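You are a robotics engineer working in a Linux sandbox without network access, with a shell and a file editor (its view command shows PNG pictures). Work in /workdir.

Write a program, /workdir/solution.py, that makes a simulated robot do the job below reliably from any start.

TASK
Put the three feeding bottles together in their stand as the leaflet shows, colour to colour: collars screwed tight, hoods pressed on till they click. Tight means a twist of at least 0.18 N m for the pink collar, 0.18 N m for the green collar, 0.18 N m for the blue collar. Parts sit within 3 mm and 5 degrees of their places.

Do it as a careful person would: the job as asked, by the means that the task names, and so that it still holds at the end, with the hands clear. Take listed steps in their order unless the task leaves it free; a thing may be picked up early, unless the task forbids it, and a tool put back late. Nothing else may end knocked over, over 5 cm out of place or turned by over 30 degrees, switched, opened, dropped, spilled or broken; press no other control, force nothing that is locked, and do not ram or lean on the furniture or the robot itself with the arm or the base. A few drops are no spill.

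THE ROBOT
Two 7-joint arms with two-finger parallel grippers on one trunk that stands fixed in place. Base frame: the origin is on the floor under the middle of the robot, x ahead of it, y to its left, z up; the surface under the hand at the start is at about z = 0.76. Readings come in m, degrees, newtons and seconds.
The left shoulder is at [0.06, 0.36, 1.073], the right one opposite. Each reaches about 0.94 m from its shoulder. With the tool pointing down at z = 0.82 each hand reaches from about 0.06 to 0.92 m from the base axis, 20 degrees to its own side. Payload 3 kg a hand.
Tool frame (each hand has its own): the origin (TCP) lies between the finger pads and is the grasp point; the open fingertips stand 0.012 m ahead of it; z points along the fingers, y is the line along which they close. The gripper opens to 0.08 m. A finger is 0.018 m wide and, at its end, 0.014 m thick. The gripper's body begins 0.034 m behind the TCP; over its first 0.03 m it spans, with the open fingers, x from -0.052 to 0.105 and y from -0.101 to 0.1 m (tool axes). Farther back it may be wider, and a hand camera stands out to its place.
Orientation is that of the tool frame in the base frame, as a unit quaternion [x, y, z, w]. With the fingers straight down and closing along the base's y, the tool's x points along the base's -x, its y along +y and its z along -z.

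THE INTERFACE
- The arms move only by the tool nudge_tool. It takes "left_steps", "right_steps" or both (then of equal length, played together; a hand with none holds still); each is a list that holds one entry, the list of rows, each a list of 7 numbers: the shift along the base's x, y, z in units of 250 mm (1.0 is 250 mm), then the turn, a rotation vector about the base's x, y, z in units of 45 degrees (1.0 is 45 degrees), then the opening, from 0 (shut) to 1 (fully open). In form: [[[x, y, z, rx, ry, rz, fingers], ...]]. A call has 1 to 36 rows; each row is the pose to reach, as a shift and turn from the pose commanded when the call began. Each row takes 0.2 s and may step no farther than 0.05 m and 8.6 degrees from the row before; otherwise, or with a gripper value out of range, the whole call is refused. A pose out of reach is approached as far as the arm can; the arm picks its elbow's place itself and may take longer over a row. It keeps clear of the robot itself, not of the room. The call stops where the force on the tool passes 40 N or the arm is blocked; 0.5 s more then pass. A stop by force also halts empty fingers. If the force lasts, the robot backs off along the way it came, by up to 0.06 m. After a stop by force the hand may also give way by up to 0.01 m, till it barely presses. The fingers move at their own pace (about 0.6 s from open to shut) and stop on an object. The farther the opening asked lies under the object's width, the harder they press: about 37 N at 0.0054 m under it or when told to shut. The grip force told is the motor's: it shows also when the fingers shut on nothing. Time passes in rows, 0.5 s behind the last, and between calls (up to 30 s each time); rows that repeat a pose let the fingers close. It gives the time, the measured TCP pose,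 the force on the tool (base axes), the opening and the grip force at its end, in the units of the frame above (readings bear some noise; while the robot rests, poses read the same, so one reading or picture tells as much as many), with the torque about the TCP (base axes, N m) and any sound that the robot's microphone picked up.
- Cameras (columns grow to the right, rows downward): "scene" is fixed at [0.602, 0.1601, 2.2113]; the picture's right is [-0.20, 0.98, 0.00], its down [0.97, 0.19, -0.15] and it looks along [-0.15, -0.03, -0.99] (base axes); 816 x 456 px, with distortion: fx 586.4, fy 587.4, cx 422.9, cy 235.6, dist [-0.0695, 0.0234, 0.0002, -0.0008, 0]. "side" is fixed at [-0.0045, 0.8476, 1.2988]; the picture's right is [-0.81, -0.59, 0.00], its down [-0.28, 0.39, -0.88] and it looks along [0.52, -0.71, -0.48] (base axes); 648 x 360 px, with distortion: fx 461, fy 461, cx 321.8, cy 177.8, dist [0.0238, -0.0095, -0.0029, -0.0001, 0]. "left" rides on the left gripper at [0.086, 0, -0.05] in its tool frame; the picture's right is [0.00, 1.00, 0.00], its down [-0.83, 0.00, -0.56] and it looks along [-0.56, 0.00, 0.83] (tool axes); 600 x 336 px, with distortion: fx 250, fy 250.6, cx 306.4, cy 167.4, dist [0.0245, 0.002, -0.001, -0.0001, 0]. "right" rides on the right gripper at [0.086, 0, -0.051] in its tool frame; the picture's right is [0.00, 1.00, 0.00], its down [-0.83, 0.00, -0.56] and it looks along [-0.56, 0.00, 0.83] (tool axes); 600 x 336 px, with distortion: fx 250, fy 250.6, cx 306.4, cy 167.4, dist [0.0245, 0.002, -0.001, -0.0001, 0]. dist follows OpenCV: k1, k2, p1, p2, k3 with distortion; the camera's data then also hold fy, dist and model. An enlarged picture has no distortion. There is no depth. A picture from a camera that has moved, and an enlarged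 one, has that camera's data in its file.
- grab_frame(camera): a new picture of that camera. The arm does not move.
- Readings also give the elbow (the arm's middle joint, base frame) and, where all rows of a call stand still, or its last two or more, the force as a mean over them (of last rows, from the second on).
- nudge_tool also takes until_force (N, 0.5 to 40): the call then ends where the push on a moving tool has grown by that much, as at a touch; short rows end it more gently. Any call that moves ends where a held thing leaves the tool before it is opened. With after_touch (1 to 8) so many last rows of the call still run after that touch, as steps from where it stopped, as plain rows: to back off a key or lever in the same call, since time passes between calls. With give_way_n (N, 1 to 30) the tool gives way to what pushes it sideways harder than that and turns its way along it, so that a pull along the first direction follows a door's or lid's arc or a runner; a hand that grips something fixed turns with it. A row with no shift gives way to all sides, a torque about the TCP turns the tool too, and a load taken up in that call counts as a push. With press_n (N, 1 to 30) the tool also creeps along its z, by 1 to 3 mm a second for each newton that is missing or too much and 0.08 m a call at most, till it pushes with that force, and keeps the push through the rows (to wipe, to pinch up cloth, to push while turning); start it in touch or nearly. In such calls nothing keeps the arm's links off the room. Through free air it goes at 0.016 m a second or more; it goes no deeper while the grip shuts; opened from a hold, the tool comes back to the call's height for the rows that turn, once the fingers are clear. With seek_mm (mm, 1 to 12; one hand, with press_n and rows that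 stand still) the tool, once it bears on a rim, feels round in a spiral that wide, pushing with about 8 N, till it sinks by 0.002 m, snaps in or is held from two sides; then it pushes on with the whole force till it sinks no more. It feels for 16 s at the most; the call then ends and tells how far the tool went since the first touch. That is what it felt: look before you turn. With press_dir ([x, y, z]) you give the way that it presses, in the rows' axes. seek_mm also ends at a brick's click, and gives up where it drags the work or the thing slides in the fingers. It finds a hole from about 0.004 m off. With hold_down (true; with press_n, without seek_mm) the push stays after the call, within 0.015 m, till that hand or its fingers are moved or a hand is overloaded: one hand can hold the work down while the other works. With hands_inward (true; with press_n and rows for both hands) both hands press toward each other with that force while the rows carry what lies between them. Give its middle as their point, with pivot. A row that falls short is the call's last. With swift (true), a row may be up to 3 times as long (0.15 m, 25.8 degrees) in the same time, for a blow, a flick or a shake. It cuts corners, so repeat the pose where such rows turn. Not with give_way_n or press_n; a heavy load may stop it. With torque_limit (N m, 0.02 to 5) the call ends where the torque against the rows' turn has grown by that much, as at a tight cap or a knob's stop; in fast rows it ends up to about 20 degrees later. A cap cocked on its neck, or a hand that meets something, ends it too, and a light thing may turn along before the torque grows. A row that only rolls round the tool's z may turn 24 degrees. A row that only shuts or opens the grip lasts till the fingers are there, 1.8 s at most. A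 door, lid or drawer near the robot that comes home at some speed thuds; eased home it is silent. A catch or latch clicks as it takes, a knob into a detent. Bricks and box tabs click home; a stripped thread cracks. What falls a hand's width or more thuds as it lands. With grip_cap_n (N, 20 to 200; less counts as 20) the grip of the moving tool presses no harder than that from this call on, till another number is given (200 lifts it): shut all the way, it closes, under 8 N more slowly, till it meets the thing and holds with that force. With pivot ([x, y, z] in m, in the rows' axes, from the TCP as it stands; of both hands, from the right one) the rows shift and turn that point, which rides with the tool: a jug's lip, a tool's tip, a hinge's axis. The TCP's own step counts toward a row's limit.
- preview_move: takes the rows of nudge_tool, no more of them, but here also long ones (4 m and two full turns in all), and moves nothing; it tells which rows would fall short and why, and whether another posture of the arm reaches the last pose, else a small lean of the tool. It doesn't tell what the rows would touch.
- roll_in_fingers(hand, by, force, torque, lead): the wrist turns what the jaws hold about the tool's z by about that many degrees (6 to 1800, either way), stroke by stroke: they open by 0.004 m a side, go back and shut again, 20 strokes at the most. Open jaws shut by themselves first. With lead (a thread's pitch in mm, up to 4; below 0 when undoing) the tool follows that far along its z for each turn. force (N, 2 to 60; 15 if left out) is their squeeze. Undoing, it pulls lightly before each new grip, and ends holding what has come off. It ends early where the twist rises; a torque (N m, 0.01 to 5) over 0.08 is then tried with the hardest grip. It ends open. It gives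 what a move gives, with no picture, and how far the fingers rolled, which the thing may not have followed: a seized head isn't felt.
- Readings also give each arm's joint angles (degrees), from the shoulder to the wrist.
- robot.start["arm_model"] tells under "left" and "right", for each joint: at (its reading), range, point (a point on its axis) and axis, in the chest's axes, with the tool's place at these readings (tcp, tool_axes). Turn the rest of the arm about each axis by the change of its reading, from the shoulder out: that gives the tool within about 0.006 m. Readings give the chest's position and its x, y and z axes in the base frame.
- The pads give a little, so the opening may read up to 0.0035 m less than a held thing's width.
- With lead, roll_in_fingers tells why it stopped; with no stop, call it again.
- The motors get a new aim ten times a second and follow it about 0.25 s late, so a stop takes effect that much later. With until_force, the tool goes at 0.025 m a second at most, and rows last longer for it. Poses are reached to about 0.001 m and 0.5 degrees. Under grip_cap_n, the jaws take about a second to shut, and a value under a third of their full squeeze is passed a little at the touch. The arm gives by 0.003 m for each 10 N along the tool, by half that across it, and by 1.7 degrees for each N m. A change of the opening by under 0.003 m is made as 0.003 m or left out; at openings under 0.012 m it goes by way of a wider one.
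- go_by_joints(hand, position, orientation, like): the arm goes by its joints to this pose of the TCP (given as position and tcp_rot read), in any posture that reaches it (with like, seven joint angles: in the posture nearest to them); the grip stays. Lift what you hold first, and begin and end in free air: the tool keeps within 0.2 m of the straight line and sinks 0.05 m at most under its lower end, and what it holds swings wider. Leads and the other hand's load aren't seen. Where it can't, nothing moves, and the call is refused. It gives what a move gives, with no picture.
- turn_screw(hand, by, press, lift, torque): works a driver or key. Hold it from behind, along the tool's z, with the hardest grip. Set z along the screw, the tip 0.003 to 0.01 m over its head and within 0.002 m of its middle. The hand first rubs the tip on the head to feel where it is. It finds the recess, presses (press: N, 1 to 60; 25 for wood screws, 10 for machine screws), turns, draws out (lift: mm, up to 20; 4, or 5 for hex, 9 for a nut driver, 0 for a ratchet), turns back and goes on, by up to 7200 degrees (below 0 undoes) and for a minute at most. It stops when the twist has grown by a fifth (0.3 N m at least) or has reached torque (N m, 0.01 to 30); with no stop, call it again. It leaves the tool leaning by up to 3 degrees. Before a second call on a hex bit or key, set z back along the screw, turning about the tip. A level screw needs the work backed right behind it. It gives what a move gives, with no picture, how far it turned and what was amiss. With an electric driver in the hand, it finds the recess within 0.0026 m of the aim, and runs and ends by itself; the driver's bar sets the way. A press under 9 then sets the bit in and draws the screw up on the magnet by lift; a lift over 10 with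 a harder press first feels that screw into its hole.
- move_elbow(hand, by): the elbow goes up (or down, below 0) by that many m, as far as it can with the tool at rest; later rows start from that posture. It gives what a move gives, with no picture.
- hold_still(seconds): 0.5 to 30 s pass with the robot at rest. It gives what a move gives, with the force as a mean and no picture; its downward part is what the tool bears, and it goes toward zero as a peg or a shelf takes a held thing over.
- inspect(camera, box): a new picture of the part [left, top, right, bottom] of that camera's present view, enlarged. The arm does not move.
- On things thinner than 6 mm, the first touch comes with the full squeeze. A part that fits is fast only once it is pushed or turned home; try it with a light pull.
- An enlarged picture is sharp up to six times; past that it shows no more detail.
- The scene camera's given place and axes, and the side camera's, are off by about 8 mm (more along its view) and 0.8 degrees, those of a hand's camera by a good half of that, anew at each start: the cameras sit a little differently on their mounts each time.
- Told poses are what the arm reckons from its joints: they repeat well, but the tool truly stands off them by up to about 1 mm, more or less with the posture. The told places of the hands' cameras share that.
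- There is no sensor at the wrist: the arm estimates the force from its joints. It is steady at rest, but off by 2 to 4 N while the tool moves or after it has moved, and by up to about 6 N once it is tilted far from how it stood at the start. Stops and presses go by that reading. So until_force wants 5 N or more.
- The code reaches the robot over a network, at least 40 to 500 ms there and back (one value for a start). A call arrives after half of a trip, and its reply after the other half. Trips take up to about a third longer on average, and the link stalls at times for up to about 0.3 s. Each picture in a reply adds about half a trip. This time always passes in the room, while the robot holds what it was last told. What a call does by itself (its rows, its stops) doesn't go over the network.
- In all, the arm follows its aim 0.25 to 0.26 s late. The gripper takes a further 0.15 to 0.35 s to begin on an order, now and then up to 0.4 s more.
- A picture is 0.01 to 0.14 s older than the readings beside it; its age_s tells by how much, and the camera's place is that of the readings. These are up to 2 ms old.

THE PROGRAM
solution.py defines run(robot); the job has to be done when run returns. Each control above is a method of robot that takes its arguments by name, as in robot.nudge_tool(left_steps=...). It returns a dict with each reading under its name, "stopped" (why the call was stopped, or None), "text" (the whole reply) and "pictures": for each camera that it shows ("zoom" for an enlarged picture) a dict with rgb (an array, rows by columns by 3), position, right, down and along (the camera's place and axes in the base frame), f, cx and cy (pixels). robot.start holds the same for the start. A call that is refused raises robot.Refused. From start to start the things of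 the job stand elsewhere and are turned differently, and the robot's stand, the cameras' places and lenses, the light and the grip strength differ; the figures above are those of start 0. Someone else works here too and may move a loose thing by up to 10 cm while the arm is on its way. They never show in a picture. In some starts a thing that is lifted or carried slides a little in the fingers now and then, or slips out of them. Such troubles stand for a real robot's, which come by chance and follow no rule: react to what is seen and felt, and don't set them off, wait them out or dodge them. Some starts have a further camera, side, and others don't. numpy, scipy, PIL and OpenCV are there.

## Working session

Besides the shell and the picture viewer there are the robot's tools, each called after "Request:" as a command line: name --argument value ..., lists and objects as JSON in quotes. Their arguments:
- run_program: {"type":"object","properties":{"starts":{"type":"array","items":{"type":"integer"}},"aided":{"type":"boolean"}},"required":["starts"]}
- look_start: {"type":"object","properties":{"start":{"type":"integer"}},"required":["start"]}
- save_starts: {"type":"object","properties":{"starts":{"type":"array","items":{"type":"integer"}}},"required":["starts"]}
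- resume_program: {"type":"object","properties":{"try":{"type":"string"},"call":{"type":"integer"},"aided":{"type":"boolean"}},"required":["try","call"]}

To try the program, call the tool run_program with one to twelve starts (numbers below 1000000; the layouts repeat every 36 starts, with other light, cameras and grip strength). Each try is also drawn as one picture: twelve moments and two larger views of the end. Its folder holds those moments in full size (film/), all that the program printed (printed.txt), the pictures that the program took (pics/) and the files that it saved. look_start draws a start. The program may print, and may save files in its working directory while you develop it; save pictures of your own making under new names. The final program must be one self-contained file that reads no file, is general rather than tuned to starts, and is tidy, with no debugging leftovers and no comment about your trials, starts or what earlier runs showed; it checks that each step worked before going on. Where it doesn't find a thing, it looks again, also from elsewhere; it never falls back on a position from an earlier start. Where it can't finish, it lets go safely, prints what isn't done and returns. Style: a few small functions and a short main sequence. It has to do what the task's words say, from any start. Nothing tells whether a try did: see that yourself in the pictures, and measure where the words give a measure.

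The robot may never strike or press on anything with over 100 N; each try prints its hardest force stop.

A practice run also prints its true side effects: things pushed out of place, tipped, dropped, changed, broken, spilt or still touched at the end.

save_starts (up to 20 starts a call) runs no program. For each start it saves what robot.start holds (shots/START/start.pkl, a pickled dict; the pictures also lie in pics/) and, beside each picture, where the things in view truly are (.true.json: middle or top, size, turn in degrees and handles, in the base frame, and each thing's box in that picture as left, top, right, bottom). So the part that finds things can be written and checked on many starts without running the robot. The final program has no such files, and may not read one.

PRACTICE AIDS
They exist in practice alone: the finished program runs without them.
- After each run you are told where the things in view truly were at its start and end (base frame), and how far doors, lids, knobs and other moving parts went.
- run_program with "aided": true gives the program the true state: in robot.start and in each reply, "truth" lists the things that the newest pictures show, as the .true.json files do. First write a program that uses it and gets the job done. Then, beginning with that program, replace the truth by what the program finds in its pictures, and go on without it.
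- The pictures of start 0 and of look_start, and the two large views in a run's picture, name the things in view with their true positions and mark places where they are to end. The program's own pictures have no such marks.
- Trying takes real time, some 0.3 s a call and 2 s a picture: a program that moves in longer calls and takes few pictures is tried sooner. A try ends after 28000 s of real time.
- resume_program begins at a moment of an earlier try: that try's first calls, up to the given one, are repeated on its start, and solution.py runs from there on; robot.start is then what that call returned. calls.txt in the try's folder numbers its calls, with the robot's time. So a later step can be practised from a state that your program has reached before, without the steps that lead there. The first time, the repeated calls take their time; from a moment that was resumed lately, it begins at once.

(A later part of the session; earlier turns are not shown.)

Request:
run_program --starts '[36,37,38,39,40,41,42,43,44,45,46,47]'

```text
start 36: the program ran to its end; ended at 1086 s after 679 calls; force stops 0; side effects: none; picture: runs/029_start36/film.png
truly, at the start (base frame, m): bottle stand middle [0.559, 0.127, 0.776], turned -82.0 degrees; pink feeding bottle middle [0.472, 0.332, 0.817], turned 20.0 degrees; vent tube middle [0.514, 0.51, 0.775], turned -38.0 degrees; teat middle [0.42, -0.057, 0.782], turned 159.0 degrees; green feeding bottle middle [0.429, 0.215, 0.817], turned -24.0 degrees; vent tube middle [0.34, 0.366, 0.768], turned -126.0 degrees; teat middle [0.386, -0.185, 0.782], turned 40.0 degrees; blue feeding bottle middle [0.418, 0.554, 0.817], turned 87.0 degrees; vent tube middle [0.58, 0.341, 0.771], turned 146.0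 degrees; teat middle [0.517, -0.048, 0.782], turned 172.0 degrees; pink collar middle [0.703, -0.19, 0.769], turned 179.0 degrees; pink hood middle [0.401, -0.301, 0.785], turned 138.0 degrees; green collar middle [0.494, -0.148, 0.769], turned -9.0 degrees; green hood middle [0.656, -0.273, 0.785], turned 33.0 degrees; blue collar middle [0.407, 0.093, 0.769], turned -75.0 degrees; blue hood middle [0.578, -0.136, 0.785], turned -48.0 degrees
truly, at the end (base frame, m): bottle stand middle [0.559, 0.127, 0.776], turned -81.0 degrees; pink feeding bottle middle [0.546, 0.21, 0.827], turned 3.0 degrees; vent tube middle [0.546, 0.21, 0.836], turned 101.0 degrees; teat middle [0.573, 0.044, 0.904], turned 145.0 degrees; green feeding bottle middle [0.559, 0.127, 0.827], turned 173.0 degrees; vent tube middle [0.573, 0.044, 0.836], turned 87.0 degrees; teat middle [0.546, 0.21, 0.904], turned 145.0 degrees; blue feeding bottle middle [0.573, 0.044, 0.827], turned 10.0 degrees; vent tube middle [0.558, 0.127, 0.836], turned 59.0 degrees; teat middle [0.558, 0.126, 0.904], turned -6.0 degrees; pink collar middle [0.546, 0.21, 0.883], turned -45.0 degrees; pink hood middle [0.546, 0.21, 0.91], turned -146.0 degrees; green collar middle [0.559, 0.127, 0.883], turned -74.0 degrees; green hood middle [0.559, 0.127, 0.91], turned 162.0 degrees; blue collar middle [0.573, 0.044, 0.883], turned -16.0 degrees; blue hood middle [0.573, 0.044, 0.91], turned -20.0 degrees
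Trouble: something on the table has moved.
The blue collar is tight at 0.59 N m.
The green collar is tight at 0.76 N m.
The pink collar is tight at 0.57 N m.
Trouble: the blue hood did not click.
Trouble: something on the table has moved.
Trouble: something on the table has moved.
Trouble: the fingers missed the green hood.
real 2248 sim 1085.9

start 37: the program ran to its end; ended at 1226 s after 749 calls; force stops 1, the hardest at 40 N; side effects: none; picture: runs/029_start37/film.png
truly, at the start (base frame, m): bottle stand middle [0.564, 0.182, 0.776], turned -103.0 degrees; pink feeding bottle middle [0.448, 0.146, 0.817], turned 1.0 degrees; vent tube middle [0.396, 0.527, 0.771], turned 127.0 degrees; teat middle [0.458, -0.12, 0.782], turned -98.0 degrees; green feeding bottle middle [0.688, 0.489, 0.817], turned 128.0 degrees; vent tube middle [0.513, 0.572, 0.775], turned 31.0 degrees; teat middle [0.361, 0.172, 0.782], turned 155.0 degrees; blue feeding bottle middle [0.591, 0.378, 0.817], turned -34.0 degrees; vent tube middle [0.405, 0.255, 0.771], turned 70.0 degrees; teat middle [0.39, 0.052, 0.782], turned 167.0 degrees; pink collar middle [0.546, -0.12, 0.769], turned -36.0 degrees; pink hood middle [0.387, -0.208, 0.785], turned -92.0 degrees; green collar middle [0.493, -0.023, 0.769], turned -45.0 degrees; green hood middle [0.687, -0.126, 0.785], turned -28.0 degrees; blue collar middle [0.568, -0.336, 0.769], turned 109.0 degrees; blue hood middle [0.523, -0.221, 0.785], turned 105.0 degrees
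truly, at the end (base frame, m): bottle stand middle [0.564, 0.183, 0.776], turned -104.0 degrees; pink feeding bottle middle [0.583, 0.265, 0.827], turned -143.0 degrees; vent tube middle [0.584, 0.265, 0.836], turned -179.0 degrees; teat middle [0.566, 0.182, 0.904], turned 13.0 degrees; green feeding bottle middle [0.565, 0.182, 0.827], turned -164.0 degrees; vent tube middle [0.565, 0.182, 0.836], turned 153.0 degrees; teat middle [0.584, 0.265, 0.904], turned -28.0 degrees; blue feeding bottle middle [0.544, 0.099, 0.827], turned 84.0 degrees; vent tube middle [0.544, 0.099, 0.836], turned 23.0 degrees; teat middle [0.543, 0.099, 0.904], turned -35.0 degrees; pink collar middle [0.583, 0.265, 0.883], turned -113.0 degrees; pink hood middle [0.583, 0.265, 0.91], turned 129.0 degrees; green collar middle [0.565, 0.182, 0.883], turned 145.0 degrees; green hood middle [0.687, -0.126, 0.785], turned -28.0 degrees; blue collar middle [0.544, 0.099, 0.883], turned 52.0 degrees; blue hood middle [0.544, 0.1, 0.91], turned 134.0 degrees
Trouble: the part slipped out of the fingers.
Trouble: no tube for the green bottle is to be seen.
Trouble: no tube for the green bottle is to be seen.
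Trouble: no tube for the green bottle is to be seen.
Trouble: no tube for the green bottle is to be seen.
Trouble: no tube for the green bottle is to be seen.
Trouble: no tube for the green bottle is to be seen.
The blue collar is tight at 0.61 N m.
Trouble: the hand met something at the pink bottle.
The pink collar is tight at 0.56 N m.
Trouble: the blue hood is not seen where it was.
Not done: the green bottle lacks its vent tube and all that comes after.
real 2557 sim 1226.2

start 38: the program ran to its end; ended at 1724 s after 1030 calls; force stops 1, the hardest at 40 N; side effects: none; picture: runs/029_start38/film.png
truly, at the start (base frame, m): bottle stand middle [0.566, 0.144, 0.776], turned -86.0 degrees; pink feeding bottle middle [0.523, 0.37, 0.817], turned -110.0 degrees; vent tube middle [0.541, 0.593, 0.771], turned 100.0 degrees; teat middle [0.496, -0.135, 0.782], turned 123.0 degrees; green feeding bottle middle [0.441, 0.233, 0.817], turned 35.0 degrees; vent tube middle [0.663, 0.167, 0.771], turned 1.0 degrees; teat middle [0.455, -0.224, 0.782], turned 37.0 degrees; blue feeding bottle middle [0.444, 0.573, 0.817], turned 82.0 degrees; vent tube middle [0.714, 0.473, 0.771], turned 154.0 degrees; teat middle [0.628, -0.192, 0.782], turned -7.0 degrees; pink collar middle [0.72, -0.169, 0.769], turned -78.0 degrees; pink hood middle [0.483, -0.04, 0.785], turned -155.0 degrees; green collar middle [0.447, 0.131, 0.769], turned -55.0 degrees; green hood middle [0.496, -0.33, 0.785], turned -135.0 degrees; blue collar middle [0.612, -0.315, 0.769], turned 88.0 degrees; blue hood middle [0.641, -0.077, 0.785], turned -63.0 degrees
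truly, at the end (base frame, m): bottle stand middle [0.566, 0.144, 0.776], turned -86.0 degrees; pink feeding bottle middle [0.561, 0.229, 0.827], turned -119.0 degrees; vent tube middle [0.568, 0.143, 0.836], turned 81.0 degrees; teat middle [0.572, 0.06, 0.904], turned 54.0 degrees; green feeding bottle middle [0.568, 0.144, 0.827], turned 159.0 degrees; vent tube middle [0.561, 0.229, 0.836], turned -117.0 degrees; teat middle [0.561, 0.23, 0.904], turned 32.0 degrees; blue feeding bottle middle [0.572, 0.06, 0.827], turned 108.0 degrees; vent tube middle [0.572, 0.059, 0.836], turned -110.0 degrees; teat middle [0.568, 0.143, 0.904], turned 143.0 degrees; pink collar middle [0.561, 0.229, 0.883], turned 63.0 degrees; pink hood middle [0.483, -0.04, 0.785], turned -155.0 degrees; green collar middle [0.568, 0.144, 0.883], turned 2.0 degrees; green hood middle [0.496, -0.33, 0.785], turned -135.0 degrees; blue collar middle [0.572, 0.06, 0.883], turned 2.0 degrees; blue hood middle [0.572, 0.06, 0.91], turned -5.0 degrees
Trouble: the fingers met something at the tube.
Trouble: the fingers met something at the tube.
Trouble: the fingers met something at the tube.
Trouble: something on the table has moved.
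Trouble: something on the table has moved.
Trouble: something on the table has moved.
Trouble: something on the table has moved.
Trouble: something on the table has moved.
Trouble: the green bottle does not sit right on the green bottle.
Trouble: something on the table has moved.
Trouble: the tube slipped out of the fingers.
Trouble: something on the table has moved.
Trouble: something on the table has moved.
Trouble: something on the table has moved.
Trouble: something on the table has moved.
Trouble: something on the table has moved.
Trouble: something on the table has moved.
Trouble: something on the table has moved.
Trouble: something on the table has moved.
Trouble: something on the table has moved.
Trouble: something on the table has moved.
Trouble: something on the table has moved.
Trouble: something on the table has moved.
Trouble: something on the table has moved.
Trouble: something on the table has moved.
Trouble: something on the table has moved.
Trouble: something on the table has moved.
The blue collar is tight at 0.71 N m.
The green collar is tight at 0.42 N m.
The pink collar is tight at 0.39 N m.
Trouble: something on the table has moved.
Trouble: something on the table has moved.
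Trouble: something on the table has moved.
Not done: the pink bottle lacks its hood and all that comes after.
Not done: the green bottle lacks its hood and all that comes after.
real 3198 sim 1724.3

start 39: the program ran to its end; ended at 1031 s after 520 calls; force stops 0; side effects: none; picture: runs/029_start39/film.png
truly, at the start (base frame, m): bottle stand middle [0.464, 0.157, 0.776], turned -99.0 degrees; pink feeding bottle middle [0.658, 0.135, 0.817], turned -97.0 degrees; vent tube middle [0.691, 0.586, 0.779], turned -77.0 degrees; teat middle [0.696, -0.178, 0.782], turned 172.0 degrees; green feeding bottle middle [0.637, 0.422, 0.817], turned 155.0 degrees; vent tube middle [0.496, 0.491, 0.775], turned 147.0 degrees; teat middle [0.435, -0.158, 0.782], turned -91.0 degrees; blue feeding bottle middle [0.502, 0.36, 0.817], turned -95.0 degrees; vent tube middle [0.675, 0.305, 0.771], turned -11.0 degrees; teat middle [0.591, 0.125, 0.782], turned 177.0 degrees; pink collar middle [0.662, -0.068, 0.769], turned -142.0 degrees; pink hood middle [0.576, -0.325, 0.785], turned -172.0 degrees; green collar middle [0.65, 0.023, 0.769], turned -155.0 degrees; green hood middle [0.448, -0.085, 0.785], turned 11.0 degrees; blue collar middle [0.691, -0.269, 0.769], turned -84.0 degrees; blue hood middle [0.472, -0.259, 0.785], turned -34.0 degrees
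truly, at the end (base frame, m): bottle stand middle [0.465, 0.157, 0.776], turned -99.0 degrees; pink feeding bottle middle [0.478, 0.241, 0.827], turned -98.0 degrees; vent tube middle [0.691, 0.586, 0.779], turned -77.0 degrees; teat middle [0.696, -0.178, 0.782], turned 172.0 degrees; green feeding bottle middle [0.465, 0.156, 0.827], turned 142.0 degrees; vent tube middle [0.465, 0.156, 0.836], turned -124.0 degrees; teat middle [0.435, -0.158, 0.782], turned -91.0 degrees; blue feeding bottle middle [0.451, 0.072, 0.827], turned -122.0 degrees; vent tube middle [0.669, 0.307, 0.771], turned -26.0 degrees; teat middle [0.465, 0.155, 0.904], turned -173.0 degrees; pink collar middle [0.662, -0.068, 0.769], turned -142.0 degrees; pink hood middle [0.576, -0.325, 0.785], turned -172.0 degrees; green collar middle [0.465, 0.156, 0.883], turned -71.0 degrees; green hood middle [0.465, 0.156, 0.91], turned 17.0 degrees; blue collar middle [0.691, -0.269, 0.769], turned -84.0 degrees; blue hood middle [0.472, -0.259, 0.785], turned -34.0 degrees
Trouble: something on the table has moved.
Trouble: the tube is not seen where it was.
Trouble: the tube is not seen where it was.
Trouble: the tube is not seen where it was.
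Trouble: the tube is not seen where it was.
Trouble: the tube is not seen where it was.
Trouble: the tube is not seen where it was.
Trouble: the tube is not seen where it was.
Trouble: the tube is not seen where it was.
Trouble: the tube is not seen where it was.
Trouble: the tube is not seen where it was.
Trouble: the fingers met something at the tube.
Trouble: the tube is not seen where it was.
Trouble: something on the table has moved.
The green collar is tight at 0.63 N m.
Trouble: something on the table has moved.
Not done: the pink bottle lacks its vent tube and all that comes after.
Not done: the blue bottle lacks its vent tube and all that comes after.
real 1551 sim 1030.2

start 40: the program ran to its end; ended at 779 s after 457 calls; force stops 0; side effects: none; picture: runs/029_start40/film.png
truly, at the start (base frame, m): bottle stand middle [0.475, 0.125, 0.776], turned 83.0 degrees; pink feeding bottle middle [0.538, 0.397, 0.817], turned -168.0 degrees; vent tube middle [0.751, 0.41, 0.771], turned -100.0 degrees; teat middle [0.543, -0.341, 0.782], turned -168.0 degrees; green feeding bottle middle [0.416, 0.32, 0.817], turned -20.0 degrees; vent tube middle [0.614, 0.2, 0.771], turned -96.0 degrees; teat middle [0.595, -0.135, 0.782], turned -160.0 degrees; blue feeding bottle middle [0.441, 0.403, 0.817], turned 176.0 degrees; vent tube middle [0.615, 0.352, 0.771], turned -3.0 degrees; teat middle [0.373, 0.012, 0.782], turned -136.0 degrees; pink collar middle [0.379, -0.087, 0.769], turned 92.0 degrees; pink hood middle [0.744, -0.297, 0.785], turned 157.0 degrees; green collar middle [0.738, -0.143, 0.769], turned -89.0 degrees; green hood middle [0.452, -0.07, 0.785], turned 2.0 degrees; blue collar middle [0.49, -0.161, 0.769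], turned -176.0 degrees; blue hood middle [0.609, 0.04, 0.785], turned -42.0 degrees
truly, at the end (base frame, m): bottle stand middle [0.475, 0.125, 0.776], turned 83.0 degrees; pink feeding bottle middle [0.466, 0.04, 0.827], turned 150.0 degrees; vent tube middle [0.487, 0.209, 0.836], turned -102.0 degrees; teat middle [0.543, -0.341, 0.782], turned -168.0 degrees; green feeding bottle middle [0.475, 0.124, 0.827], turned -44.0 degrees; vent tube middle [0.438, 0.143, 0.881], turned -119.0 degrees; teat middle [0.475, -0.216, 0.782], turned -75.0 degrees; blue feeding bottle middle [0.486, 0.209, 0.827], turned 145.0 degrees; vent tube middle [0.615, 0.352, 0.771], turned -3.0 degrees; teat middle [0.373, 0.012, 0.782], turned -136.0 degrees; pink collar middle [0.379, -0.087, 0.769], turned 92.0 degrees; pink hood middle [0.744, -0.297, 0.785], turned 157.0 degrees; green collar middle [0.738, -0.143, 0.769], turned -89.0 degrees; green hood middle [0.452, -0.07, 0.785], turned 2.0 degrees; blue collar middle [0.49, -0.161, 0.769], turned -176.0 degrees; blue hood middle [0.609, 0.04, 0.785], turned -42.0 degrees
Trouble: the tube does not sit right on the green bottle.
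Trouble: the tube is not seen where it was.
Trouble: the tube is not seen where it was.
Trouble: the tube is not seen where it was.
Trouble: the tube is not seen where it was.
Trouble: the tube is not seen where it was.
Trouble: the tube is not seen where it was.
Trouble: the tube is not seen where it was.
Trouble: the tube is not seen where it was.
Trouble: the tube is not seen where it was.
Trouble: the tube is not seen where it was.
Trouble: the fingers met something at the tube.
Trouble: something on the table has moved.
Trouble: something on the table has moved.
Trouble: something on the table has moved.
Trouble: something on the table has moved.
Trouble: something on the table has moved.
Trouble: the teat slipped out of the fingers.
Not done: the pink bottle lacks its vent tube and all that comes after.
Not done: the green bottle lacks its vent tube and all that comes after.
Not done: the blue bottle lacks its teat and all that comes after.
real 1295 sim 778.7

start 41: the program ran to its end; ended at 1329 s after 764 calls; force stops 0; side effects: none; picture: runs/029_start41/film.png
truly, at the start (base frame, m): bottle stand middle [0.485, 0.15, 0.776], turned -90.0 degrees; pink feeding bottle middle [0.538, 0.401, 0.817], turned 104.0 degrees; vent tube middle [0.334, 0.472, 0.771], turned -163.0 degrees; teat middle [0.366, 0.115, 0.782], turned 102.0 degrees; green feeding bottle middle [0.435, 0.348, 0.817], turned 130.0 degrees; vent tube middle [0.345, 0.342, 0.771], turned -10.0 degrees; teat middle [0.352, 0.012, 0.782], turned -89.0 degrees; blue feeding bottle middle [0.325, 0.196, 0.817], turned -56.0 degrees; vent tube middle [0.626, 0.501, 0.771], turned 73.0 degrees; teat middle [0.574, 0.134, 0.782], turned -127.0 degrees; pink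 collar middle [0.537, -0.166, 0.769], turned -151.0 degrees; pink hood middle [0.601, -0.34, 0.785], turned 23.0 degrees; green collar middle [0.496, -0.287, 0.769], turned -102.0 degrees; green hood middle [0.562, -0.077, 0.785], turned 86.0 degrees; blue collar middle [0.416, -0.14, 0.769], turned 177.0 degrees; blue hood middle [0.692, -0.15, 0.785], turned 98.0 degrees
truly, at the end (base frame, m): bottle stand middle [0.433, 0.158, 0.776], turned -101.0 degrees; pink feeding bottle middle [0.45, 0.242, 0.827], turned 129.0 degrees; vent tube middle [0.334, 0.472, 0.771], turned -163.0 degrees; teat middle [0.136, 0.113, 0.068], turned 144.0 degrees; green feeding bottle middle [0.502, 0.168, 0.799], turned -139.0 degrees; vent tube middle [0.345, 0.342, 0.771], turned -10.0 degrees; teat middle [0.323, 0.211, 0.782], turned 56.0 degrees; blue feeding bottle middle [0.557, -0.04, 0.787], turned 40.0 degrees; vent tube middle [0.449, 0.241, 0.836], turned -87.0 degrees; teat middle [0.448, -0.069, 0.782], turned -172.0 degrees; pink collar middle [0.537, -0.166, 0.769], turned -151.0 degrees; pink hood middle [0.601, -0.34, 0.785], turned 23.0 degrees; green collar middle [0.496, -0.287, 0.769], turned -102.0 degrees; green hood middle [0.538, -0.097, 0.785], turned 93.0 degrees; blue collar middle [0.416, -0.14, 0.769], turned 177.0 degrees; blue hood middle [0.692, -0.15, 0.785], turned 98.0 degrees
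Trouble: something on the table has moved.
Trouble: something on the table has moved.
Trouble: the blue bottle does not go home.
Trouble: something on the table has moved.
Trouble: something on the table has moved.
Trouble: the blue bottle slipped out of the fingers.
Trouble: the green bottle does not sit right on the green bottle.
Trouble: the green bottle does not go home.
Trouble: something on the table has moved.
Trouble: something on the table has moved.
Trouble: the green bottle slipped out of the fingers.
Trouble: something on the table has moved.
Trouble: something on the table has moved.
Trouble: something on the table has moved.
Trouble: something on the table has moved.
Trouble: something on the table has moved.
Trouble: the tube does not sit right on the pink bottle.
Trouble: something on the table has moved.
Trouble: the teat does not go home.
Trouble: the teat does not go home.
Trouble: something on the table has moved.
Trouble: the teat does not go home.
Trouble: the teat does not go home.
Not done: the pink bottle lacks its teat and all that comes after.
Not done: the green bottle lacks its place in its ring and all that comes after.
Not done: the blue bottle lacks its place in its ring and all that comes after.
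real 2661 sim 1329.4

start 42: the program ran to its end; ended at 1564 s after 816 calls; force stops 0; side effects: none; picture: runs/029_start42/film.png
truly, at the start (base frame, m): bottle stand middle [0.573, 0.19, 0.776], turned -111.0 degrees; pink feeding bottle middle [0.436, 0.159, 0.817], turned -16.0 degrees; vent tube middle [0.634, 0.561, 0.775], turned -24.0 degrees; teat middle [0.63, 0.003, 0.782], turned 180.0 degrees; green feeding bottle middle [0.825, 0.438, 0.817], turned -178.0 degrees; vent tube middle [0.422, 0.428, 0.771], turned 180.0 degrees; teat middle [0.432, -0.14, 0.782], turned 102.0 degrees; blue feeding bottle middle [0.424, 0.325, 0.817], turned 95.0 degrees; vent tube middle [0.534, 0.476, 0.776], turned -176.0 degrees; teat middle [0.467, -0.037, 0.782], turned 47.0 degrees; pink collar middle [0.724, -0.227, 0.769], turned -162.0 degrees; pink hood middle [0.543, -0.048, 0.785], turned 178.0 degrees; green collar middle [0.633, -0.238, 0.769], turned -118.0 degrees; green hood middle [0.454, -0.337, 0.785], turned -47.0 degrees; blue collar middle [0.758, -0.118, 0.769], turned -83.0 degrees; blue hood middle [0.588, -0.132, 0.785], turned 11.0 degrees
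truly, at the end (base frame, m): bottle stand middle [0.574, 0.19, 0.776], turned -112.0 degrees; pink feeding bottle middle [0.606, 0.27, 0.827], turned -172.0 degrees; vent tube middle [0.575, 0.19, 0.836], turned -8.0 degrees; teat middle [0.543, 0.11, 0.904], turned 164.0 degrees; green feeding bottle middle [0.575, 0.19, 0.827], turned -92.0 degrees; vent tube middle [0.606, 0.271, 0.836], turned 116.0 degrees; teat middle [0.606, 0.271, 0.904], turned -166.0 degrees; blue feeding bottle middle [0.544, 0.111, 0.827], turned 73.0 degrees; vent tube middle [0.543, 0.111, 0.836], turned -84.0 degrees; teat middle [0.575, 0.19, 0.904], turned -92.0 degrees; pink collar middle [0.606, 0.27, 0.883], turned 83.0 degrees; pink hood middle [0.606, 0.27, 0.91], turned 102.0 degrees; green collar middle [0.575, 0.19, 0.883], turned 168.0 degrees; green hood middle [0.575, 0.19, 0.91], turned -1.0 degrees; blue collar middle [0.544, 0.111, 0.883], turned 58.0 degrees; blue hood middle [0.544, 0.111, 0.91], turned -47.0 degrees
Trouble: the tube slipped out of the fingers.
Trouble: something on the table has moved.
Trouble: something on the table has moved.
Trouble: the teat slipped out of the fingers.
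Trouble: something on the table has moved.
Trouble: something on the table has moved.
Trouble: something on the table has moved.
Trouble: it found no way there; nothing moved.
The blue collar is tight at 0.36 N m.
Trouble: something on the table has moved.
Trouble: something on the table has moved.
The green collar is tight at 0.37 N m.
The pink collar is tight at 0.53 N m.
Trouble: something on the table has moved.
Trouble: something on the table has moved.
real 2820 sim 1564.2

start 43: the program ran to its end; ended at 1752 s after 861 calls; force stops 3, the hardest at 58 N; side effects: none; picture: runs/029_start43/film.png
truly, at the start (base frame, m): bottle stand middle [0.523, 0.199, 0.776], turned -90.0 degrees; pink feeding bottle middle [0.354, 0.127, 0.817], turned 170.0 degrees; vent tube middle [0.485, 0.378, 0.771], turned -83.0 degrees; teat middle [0.379, -0.206, 0.782], turned 116.0 degrees; green feeding bottle middle [0.423, 0.628, 0.817], turned -23.0 degrees; vent tube middle [0.55, 0.617, 0.771], turned -103.0 degrees; teat middle [0.43, 0.082, 0.782], turned -88.0 degrees; blue feeding bottle middle [0.382, 0.219, 0.817], turned 123.0 degrees; vent tube middle [0.699, 0.473, 0.771], turned -157.0 degrees; teat middle [0.465, -0.22, 0.782], turned -112.0 degrees; pink collar middle [0.497, -0.116, 0.769], turned -93.0 degrees; pink hood middle [0.635, -0.334, 0.785], turned 47.0 degrees; green collar middle [0.359, -0.129, 0.769], turned 114.0 degrees; green hood middle [0.597, -0.206, 0.785], turned 173.0 degrees; blue collar middle [0.332, -0.013, 0.769], turned -89.0 degrees; blue hood middle [0.395, -0.322, 0.785], turned -67.0 degrees
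truly, at the end (base frame, m): bottle stand middle [0.523, 0.198, 0.776], turned -89.0 degrees; pink feeding bottle middle [0.349, 0.146, 0.786], turned -137.0 degrees; vent tube middle [0.355, 0.139, 0.785], turned -134.0 degrees; teat middle [0.403, 0.092, 0.785], turned -134.0 degrees; green feeding bottle middle [0.523, 0.197, 0.827], turned -43.0 degrees; vent tube middle [0.524, 0.114, 0.836], turned -119.0 degrees; teat middle [0.524, 0.114, 0.904], turned 77.0 degrees; blue feeding bottle middle [0.524, 0.113, 0.827], turned -90.0 degrees; vent tube middle [0.523, 0.197, 0.836], turned 127.0 degrees; teat middle [0.524, 0.196, 0.904], turned -149.0 degrees; pink collar middle [0.393, 0.102, 0.786], turned 44.0 degrees; pink hood middle [0.635, -0.334, 0.785], turned 47.0 degrees; green collar middle [0.523, 0.197, 0.883], turned -67.0 degrees; green hood middle [0.523, 0.197, 0.91], turned -156.0 degrees; blue collar middle [0.524, 0.113, 0.889], turned -130.0 degrees; blue hood middle [0.395, -0.322, 0.785], turned -67.0 degrees
Trouble: the blue bottle does not go home.
Trouble: the blue bottle does not go home.
Trouble: the pink bottle does not go home.
Trouble: the pink bottle does not go home.
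Trouble: the pink bottle does not stay put in the fingers.
Trouble: the fingers missed the blue collar.
Trouble: the pink collar does not go home.
Trouble: something on the table has moved.
Trouble: stopped in row 6 (right hand): the force on the tool passed its limit at 50 N (the readings are from after the stop); the commanded pose is now the measured one.
Trouble: something on the table has moved.
Trouble: something on the table has moved.
Trouble: something on the table has moved.
Trouble: something on the table has moved.
Trouble: stopped in row 7 (right hand): the force on the tool passed its limit at 58 N (the readings are from after the stop); the commanded pose is now the measured one.
Trouble: stopped in row 6 (right hand): the force on the tool passed its limit at 48 N (the readings are from after the stop); the commanded pose is now the measured one.
Trouble: something on the table has moved.
Trouble: something on the table has moved.
Trouble: something on the table has moved.
Trouble: no tube for the pink bottle is to be seen.
Trouble: something on the table has moved.
The green collar is tight at 0.49 N m.
Not done: the pink bottle lacks its vent tube and all that comes after.
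Not done: the blue bottle lacks its vent tube and all that comes after.
real 3555 sim 1752.3

start 44: the program ran to its end; ended at 1248 s after 697 calls; force stops 0; side effects: none; picture: runs/029_start44/film.png
truly, at the start (base frame, m): bottle stand middle [0.656, 0.104, 0.776], turned -94.0 degrees; pink feeding bottle middle [0.623, 0.311, 0.817], turned 178.0 degrees; vent tube middle [0.507, 0.168, 0.771], turned 108.0 degrees; teat middle [0.533, 0.059, 0.782], turned 37.0 degrees; green feeding bottle middle [0.702, 0.333, 0.817], turned -80.0 degrees; vent tube middle [0.834, 0.486, 0.771], turned -50.0 degrees; teat middle [0.499, -0.399, 0.782], turned 147.0 degrees; blue feeding bottle middle [0.494, 0.265, 0.817], turned 52.0 degrees; vent tube middle [0.587, 0.539, 0.771], turned 54.0 degrees; teat middle [0.785, -0.118, 0.782], turned -82.0 degrees; pink collar middle [0.518, -0.043, 0.769], turned -78.0 degrees; pink hood middle [0.604, -0.12, 0.785], turned 169.0 degrees; green collar middle [0.51, -0.216, 0.769], turned 54.0 degrees; green hood middle [0.619, -0.34, 0.785], turned 12.0 degrees; blue collar middle [0.717, -0.252, 0.769], turned -149.0 degrees; blue hood middle [0.687, -0.102, 0.785], turned -11.0 degrees
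truly, at the end (base frame, m): bottle stand middle [0.656, 0.104, 0.776], turned -94.0 degrees; pink feeding bottle middle [0.663, 0.19, 0.827], turned 151.0 degrees; vent tube middle [0.649, 0.019, 0.836], turned -114.0 degrees; teat middle [0.656, 0.104, 0.904], turned 171.0 degrees; green feeding bottle middle [0.656, 0.105, 0.827], turned 31.0 degrees; vent tube middle [0.662, 0.19, 0.836], turned 125.0 degrees; teat middle [0.65, 0.018, 0.904], turned -145.0 degrees; blue feeding bottle middle [0.65, 0.019, 0.827], turned 42.0 degrees; vent tube middle [0.656, 0.104, 0.836], turned -99.0 degrees; teat middle [0.663, 0.191, 0.904], turned -78.0 degrees; pink collar middle [0.663, 0.19, 0.883], turned -142.0 degrees; pink hood middle [0.663, 0.19, 0.91], turned -176.0 degrees; green collar middle [0.656, 0.105, 0.883], turned -24.0 degrees; green hood middle [0.656, 0.105, 0.91], turned 57.0 degrees; blue collar middle [0.65, 0.019, 0.883], turned -68.0 degrees; blue hood middle [0.65, 0.019, 0.91], turned 30.0 degrees
Trouble: the blue bottle slipped out of the fingers.
Trouble: something on the table has moved.
Trouble: something on the table has moved.
Trouble: something on the table has moved.
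The blue collar is tight at 0.41 N m.
The green collar is tight at 0.61 N m.
The pink collar is tight at 0.44 N m.
Trouble: something on the table has moved.
Trouble: something on the table has moved.
real 2404 sim 1247.7

start 45: the program ran to its end; ended at 516 s after 342 calls; force stops 0; side effects: wh fb vent pink is still touched; picture: runs/029_start45/film.png
truly, at the start (base frame, m): bottle stand middle [0.512, 0.167, 0.776], turned 94.0 degrees; pink feeding bottle middle [0.356, 0.353, 0.817], turned -47.0 degrees; vent tube middle [0.371, 0.469, 0.775], turned -84.0 degrees; teat middle [0.541, -0.036, 0.782], turned -114.0 degrees; green feeding bottle middle [0.651, 0.481, 0.817], turned 26.0 degrees; vent tube middle [0.473, 0.384, 0.771], turned -29.0 degrees; teat middle [0.436, -0.241, 0.782], turned -146.0 degrees; blue feeding bottle middle [0.378, 0.26, 0.817], turned 15.0 degrees; vent tube middle [0.51, 0.424, 0.771], turned -128.0 degrees; teat middle [0.409, 0.102, 0.782], turned 59.0 degrees; pink collar middle [0.753, -0.171, 0.769], turned 100.0 degrees; pink hood middle [0.336, -0.129, 0.785], turned -158.0 degrees; green collar middle [0.376, -0.037, 0.769], turned 28.0 degrees; green hood middle [0.333, -0.254, 0.785], turned 51.0 degrees; blue collar middle [0.563, -0.162, 0.769], turned 7.0 degrees; blue hood middle [0.666, -0.291, 0.785], turned 29.0 degrees
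truly, at the end (base frame, m): bottle stand middle [0.513, 0.167, 0.776], turned 94.0 degrees; pink feeding bottle middle [0.425, 0.208, 0.79], turned 96.0 degrees; vent tube middle [0.374, 0.468, 0.953], turned -86.0 degrees; teat middle [0.541, -0.036, 0.782], turned -114.0 degrees; green feeding bottle middle [0.513, 0.166, 0.827], turned 2.0 degrees; vent tube middle [0.473, 0.384, 0.771], turned -29.0 degrees; teat middle [0.436, -0.241, 0.782], turned -146.0 degrees; blue feeding bottle middle [0.508, 0.252, 0.827], turned 0.0 degrees; vent tube middle [0.51, 0.424, 0.771], turned -128.0 degrees; teat middle [0.409, 0.102, 0.782], turned 59.0 degrees; pink collar middle [0.753, -0.171, 0.769], turned 100.0 degrees; pink hood middle [0.336, -0.129, 0.785], turned -158.0 degrees; green collar middle [0.376, -0.037, 0.769], turned 28.0 degrees; green hood middle [0.333, -0.254, 0.785], turned 51.0 degrees; blue collar middle [0.563, -0.162, 0.769], turned 7.0 degrees; blue hood middle [0.666, -0.291, 0.785], turned 29.0 degrees
Trouble: the pink bottle does not go home.
Trouble: the pink bottle does not go home.
Trouble: the pink bottle does not stay put in the fingers.
Trouble: the pink bottle slipped out of the fingers.
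Trouble: the pink bottle does not sit right on the pink bottle.
Trouble: the pink bottle does not go home.
Trouble: something on the table has moved.
Trouble: something on the table has moved.
Trouble: it found no way there; nothing moved.
Trouble: it found no way there; nothing moved.
Trouble: it found no way there; nothing moved.
Trouble: it found no way there; nothing moved.
Trouble: it found no way there; nothing moved.
Trouble: it found no way there; nothing moved.
Trouble: it found no way there; nothing moved.
Trouble: it found no way there; nothing moved.
Trouble: it found no way there; nothing moved.
Trouble: it found no way there; nothing moved.
Trouble: it found no way there; nothing moved.
Trouble: it found no way there; nothing moved.
Trouble: it found no way there; nothing moved.
Trouble: it found no way there; nothing moved.
Trouble: it found no way there; nothing moved.
Trouble: it found no way there; nothing moved.
Trouble: it found no way there; nothing moved.
Trouble: it found no way there; nothing moved.
Trouble: it found no way there; nothing moved.
Trouble: it found no way there; nothing moved.
Trouble: it found no way there; nothing moved.
Trouble: it found no way there; nothing moved.
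Not done: the pink bottle lacks its place in its ring and all that comes after.
Not done: the green bottle lacks its vent tube and all that comes after.
Not done: the blue bottle lacks its vent tube and all that comes after.
real 1075 sim 515.2

start 46: the program ran to its end; ended at 1074 s after 593 calls; force stops 4, the hardest at 40 N; side effects: none; picture: runs/029_start46/film.png
truly, at the start (base frame, m): bottle stand middle [0.512, 0.05, 0.776], turned -172.0 degrees; pink feeding bottle middle [0.45, 0.159, 0.817], turned -166.0 degrees; vent tube middle [0.569, 0.504, 0.771], turned 116.0 degrees; teat middle [0.387, -0.069, 0.782], turned 134.0 degrees; green feeding bottle middle [0.556, 0.231, 0.817], turned -72.0 degrees; vent tube middle [0.721, 0.333, 0.771], turned 124.0 degrees; teat middle [0.574, -0.084, 0.782], turned -162.0 degrees; blue feeding bottle middle [0.419, 0.298, 0.817], turned -21.0 degrees; vent tube middle [0.38, 0.502, 0.771], turned 85.0 degrees; teat middle [0.442, -0.319, 0.782], turned 92.0 degrees; pink collar middle [0.49, -0.41, 0.769], turned -54.0 degrees; pink hood middle [0.464, -0.134, 0.785], turned 93.0 degrees; green collar middle [0.498, -0.222, 0.769], turned 30.0 degrees; green hood middle [0.385, -0.435, 0.785], turned -1.0 degrees; blue collar middle [0.591, -0.36, 0.769], turned -55.0 degrees; blue hood middle [0.598, -0.207, 0.785], turned -43.0 degrees
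truly, at the end (base frame, m): bottle stand middle [0.513, 0.05, 0.776], turned -172.0 degrees; pink feeding bottle middle [0.598, 0.062, 0.827], turned 23.0 degrees; vent tube middle [0.429, 0.039, 0.836], turned 162.0 degrees; teat middle [0.514, 0.05, 0.904], turned 169.0 degrees; green feeding bottle middle [0.513, 0.05, 0.827], turned -20.0 degrees; vent tube middle [0.598, 0.061, 0.836], turned 21.0 degrees; teat middle [0.428, 0.039, 0.904], turned 157.0 degrees; blue feeding bottle middle [0.429, 0.038, 0.827], turned -111.0 degrees; vent tube middle [0.513, 0.05, 0.836], turned 39.0 degrees; teat middle [0.598, 0.061, 0.904], turned -46.0 degrees; pink collar middle [0.598, 0.062, 0.883], turned -79.0 degrees; pink hood middle [0.598, 0.062, 0.91], turned 106.0 degrees; green collar middle [0.513, 0.05, 0.883], turned -115.0 degrees; green hood middle [0.513, 0.05, 0.91], turned -45.0 degrees; blue collar middle [0.429, 0.038, 0.883], turned 29.0 degrees; blue hood middle [0.429, 0.038, 0.91], turned -179.0 degrees
Trouble: it found no way there; nothing moved.
Trouble: it found no way there; nothing moved.
Trouble: it found no way there; nothing moved.
Trouble: it found no way there; nothing moved.
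The blue collar is tight at 0.67 N m.
The green collar is tight at 0.65 N m.
The pink collar is tight at 0.52 N m.
real 2073 sim 1074.2

start 47: the program ran to its end; ended at 616 s after 405 calls; force stops 0; side effects: wh fb collar green is still touched; picture: runs/029_start47/film.png
truly, at the start (base frame, m): bottle stand middle [0.438, 0.159, 0.776], turned 92.0 degrees; pink feeding bottle middle [0.445, 0.361, 0.817], turned 166.0 degrees; vent tube middle [0.603, 0.61, 0.771], turned -82.0 degrees; teat middle [0.327, 0.057, 0.782], turned 140.0 degrees; green feeding bottle middle [0.598, 0.442, 0.817], turned 68.0 degrees; vent tube middle [0.315, 0.334, 0.771], turned -166.0 degrees; teat middle [0.327, 0.216, 0.782], turned 154.0 degrees; blue feeding bottle middle [0.331, 0.131, 0.817], turned -170.0 degrees; vent tube middle [0.4, 0.611, 0.771], turned -178.0 degrees; teat middle [0.453, -0.082, 0.782], turned -1.0 degrees; pink collar middle [0.328, -0.037, 0.769], turned -23.0 degrees; pink hood middle [0.402, -0.167, 0.785], turned 86.0 degrees; green collar middle [0.29, -0.279, 0.769], turned -153.0 degrees; green hood middle [0.634, -0.17, 0.785], turned 19.0 degrees; blue collar middle [0.498, -0.289, 0.769], turned 8.0 degrees; blue hood middle [0.388, -0.254, 0.785], turned -53.0 degrees
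truly, at the end (base frame, m): bottle stand middle [0.439, 0.159, 0.776], turned 92.0 degrees; pink feeding bottle middle [0.441, 0.073, 0.827], turned 121.0 degrees; vent tube middle [0.44, 0.16, 0.836], turned -40.0 degrees; teat middle [0.44, 0.16, 0.904], turned 138.0 degrees; green feeding bottle middle [0.439, 0.16, 0.827], turned 25.0 degrees; vent tube middle [0.304, 0.137, 0.771], turned -121.0 degrees; teat middle [0.436, 0.243, 0.904], turned -144.0 degrees; blue feeding bottle middle [0.437, 0.243, 0.827], turned -167.0 degrees; vent tube middle [0.436, 0.243, 0.836], turned -91.0 degrees; teat middle [0.453, -0.082, 0.782], turned -1.0 degrees; pink collar middle [0.328, -0.037, 0.769], turned -23.0 degrees; pink hood middle [0.402, -0.167, 0.785], turned 86.0 degrees; green collar middle [0.29, -0.283, 0.912], turned -152.0 degrees; green hood middle [0.634, -0.17, 0.785], turned 19.0 degrees; blue collar middle [0.437, 0.243, 0.889], turned 173.0 degrees; blue hood middle [0.388, -0.254, 0.785], turned -53.0 degrees
Trouble: the pink bottle does not go home.
Trouble: it found no way there; nothing moved.
Trouble: the fingers missed the tube.
Trouble: the fingers missed the tube.
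Trouble: it found no way there; nothing moved.
Trouble: it found no way there; nothing moved.
Trouble: it found no way there; nothing moved.
Trouble: it found no way there; nothing moved.
Trouble: it found no way there; nothing moved.
Trouble: it found no way there; nothing moved.
Trouble: it found no way there; nothing moved.
Trouble: it found no way there; nothing moved.
Trouble: it found no way there; nothing moved.
Trouble: it found no way there; nothing moved.
Trouble: it found no way there; nothing moved.
Trouble: it found no way there; nothing moved.
Trouble: it found no way there; nothing moved.
Trouble: it found no way there; nothing moved.
Trouble: it found no way there; nothing moved.
Trouble: it found no way there; nothing moved.
Trouble: it found no way there; nothing moved.
Trouble: it found no way there; nothing moved.
Trouble: it found no way there; nothing moved.
Trouble: it found no way there; nothing moved.
Trouble: it found no way there; nothing moved.
Trouble: it found no way there; nothing moved.
Trouble: it found no way there; nothing moved.
Trouble: it found no way there; nothing moved.
Trouble: it found no way there; nothing moved.
Trouble: it found no way there; nothing moved.
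Not done: the pink bottle lacks its vent tube and all that comes after.
Not done: the green bottle lacks its collar and all that comes after.
Not done: the blue bottle lacks its screwed-down collar and all that comes after.
real 1111 sim 615.5
```

```bash
cd /workdir
cat fk_all.txt | awk '{printf "%s%s", ($0 ~ /^ /) ? "\n" : " ; ", $0}' | sed 's/sim [0-9]* real [0-9]* //g' | cut -c1-200; echo
cat > sh.sh <<'EOF'
#!/bin/sh
# sh.sh RUN from to [width]: trace between two call numbers, compact
awk -v a=$2 -v b=$3 '$1>=a && $1<=b' runs/$1/trace.txt | sed 's/stopped in row \([0-9]*\).*as was asked/STOP/; s/ q \[.*//; s/fit //; s/moved //; s/turned/t/; s/match/m/; s/, /,/g; s/Tz [-0-9.]* *[-0-9.]* w/w/' | grep -v " look \| park \| go " | tr -s ' ' | cut -d' ' -f2,4- | cut -c1-${4:-140}
EOF
chmod +x sh.sh; for s in 43 45 47 41; do grep "!!" runs/029_start$s/trace.txt | head -4 | cut -c1-80; done
```

```text
 ; 11 [tube] ; 14 [tube, tube] ; 12 [tube, tube] ; 15 [tube, tube] ; 13 [] ; 16 [tube, tube] ; 17 [tube, tube] ; 20 [pink collar] 
    short [add, rise, glide] 12 mm x1 
    short [add, line_up, glide] 25 mm x4 
    Trouble: the pink collar does not stay put in the fingers.(3, pink) x6 
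    short [recover, withdraw, glide] 44 mm x6 
    short [recover, withdraw, rise, glide] 11 mm x6 
    r swing [recover, withdraw, park] room 0 other 130 x4 
    short [add, line_up, glide] 26 mm x20 
    Not done: the pink bottle lacks its collar and all that comes after.(6, green) x1 ; 18 [tube] ; 21 [] ; 19 [] ; 22 [] ; 23 [tube] ; 26 [tube] ; 24 [] ; 27 [tube] ; 25 [tube] 
    short [add, fetch, take_anyhow, pick, glide] 48 mm x1 
    l nudge [add, fetch, take_anyhow, pick, glide] room 0 other 462 x1 
    short [add, fetch, take_anyhow, pick, rise, glide] 85 mm x1 ; 28 [] ; 32 [tube] ; 29 [tube, tube, tube] ; 33 [tube, tube] ; 30 [teat, tube] 
    short [add, fetch, pick, glide] 11 mm x1 
    short [add, fetch, pick, glide] 5 mm x1 ; 34 [] ; 31 [tube, tube] 
    l nudge [add, fetch, pick, rise, glide] room 0 other 408 x1 ; 35 [] 
    short [add, fetch, pick, glide] 78 mm x1 
    short [add, fetch, pick, glide] 167 mm x1 
    l swing [tighten, withdraw, park] room 0 other 112 x1 ; 2 [tube] ; 0 [tube, tube] ; 4 [tube, tube] ; 1 [tube, tube] ; 5 [teat]

  43  104.6 !! the blue bottle does not go home
  64  156.6 !! the blue bottle does not go home
 128  296.6 !! the pink bottle does not go home
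 151  348.7 !! the pink bottle does not go home
  86  150.3 !! the pink bottle does not go home
 112  199.2 !! the pink bottle does not go home
 137  231.4 !! the pink bottle does not stay put in the fingers
 140  237.0 !! the pink bottle slipped out of the fingers
  86  151.4 !! the pink bottle does not go home
 177  305.5 !! it found no way there; nothing moved
 198  339.3 !! the fingers missed the tube
 220  374.5 !! the fingers missed the tube
  47   84.0 !! something on the table has moved
  79  134.4 !! something on the table has moved
 111  198.1 !! the blue bottle does not go home
 136  242.2 !! something on the table has moved
```

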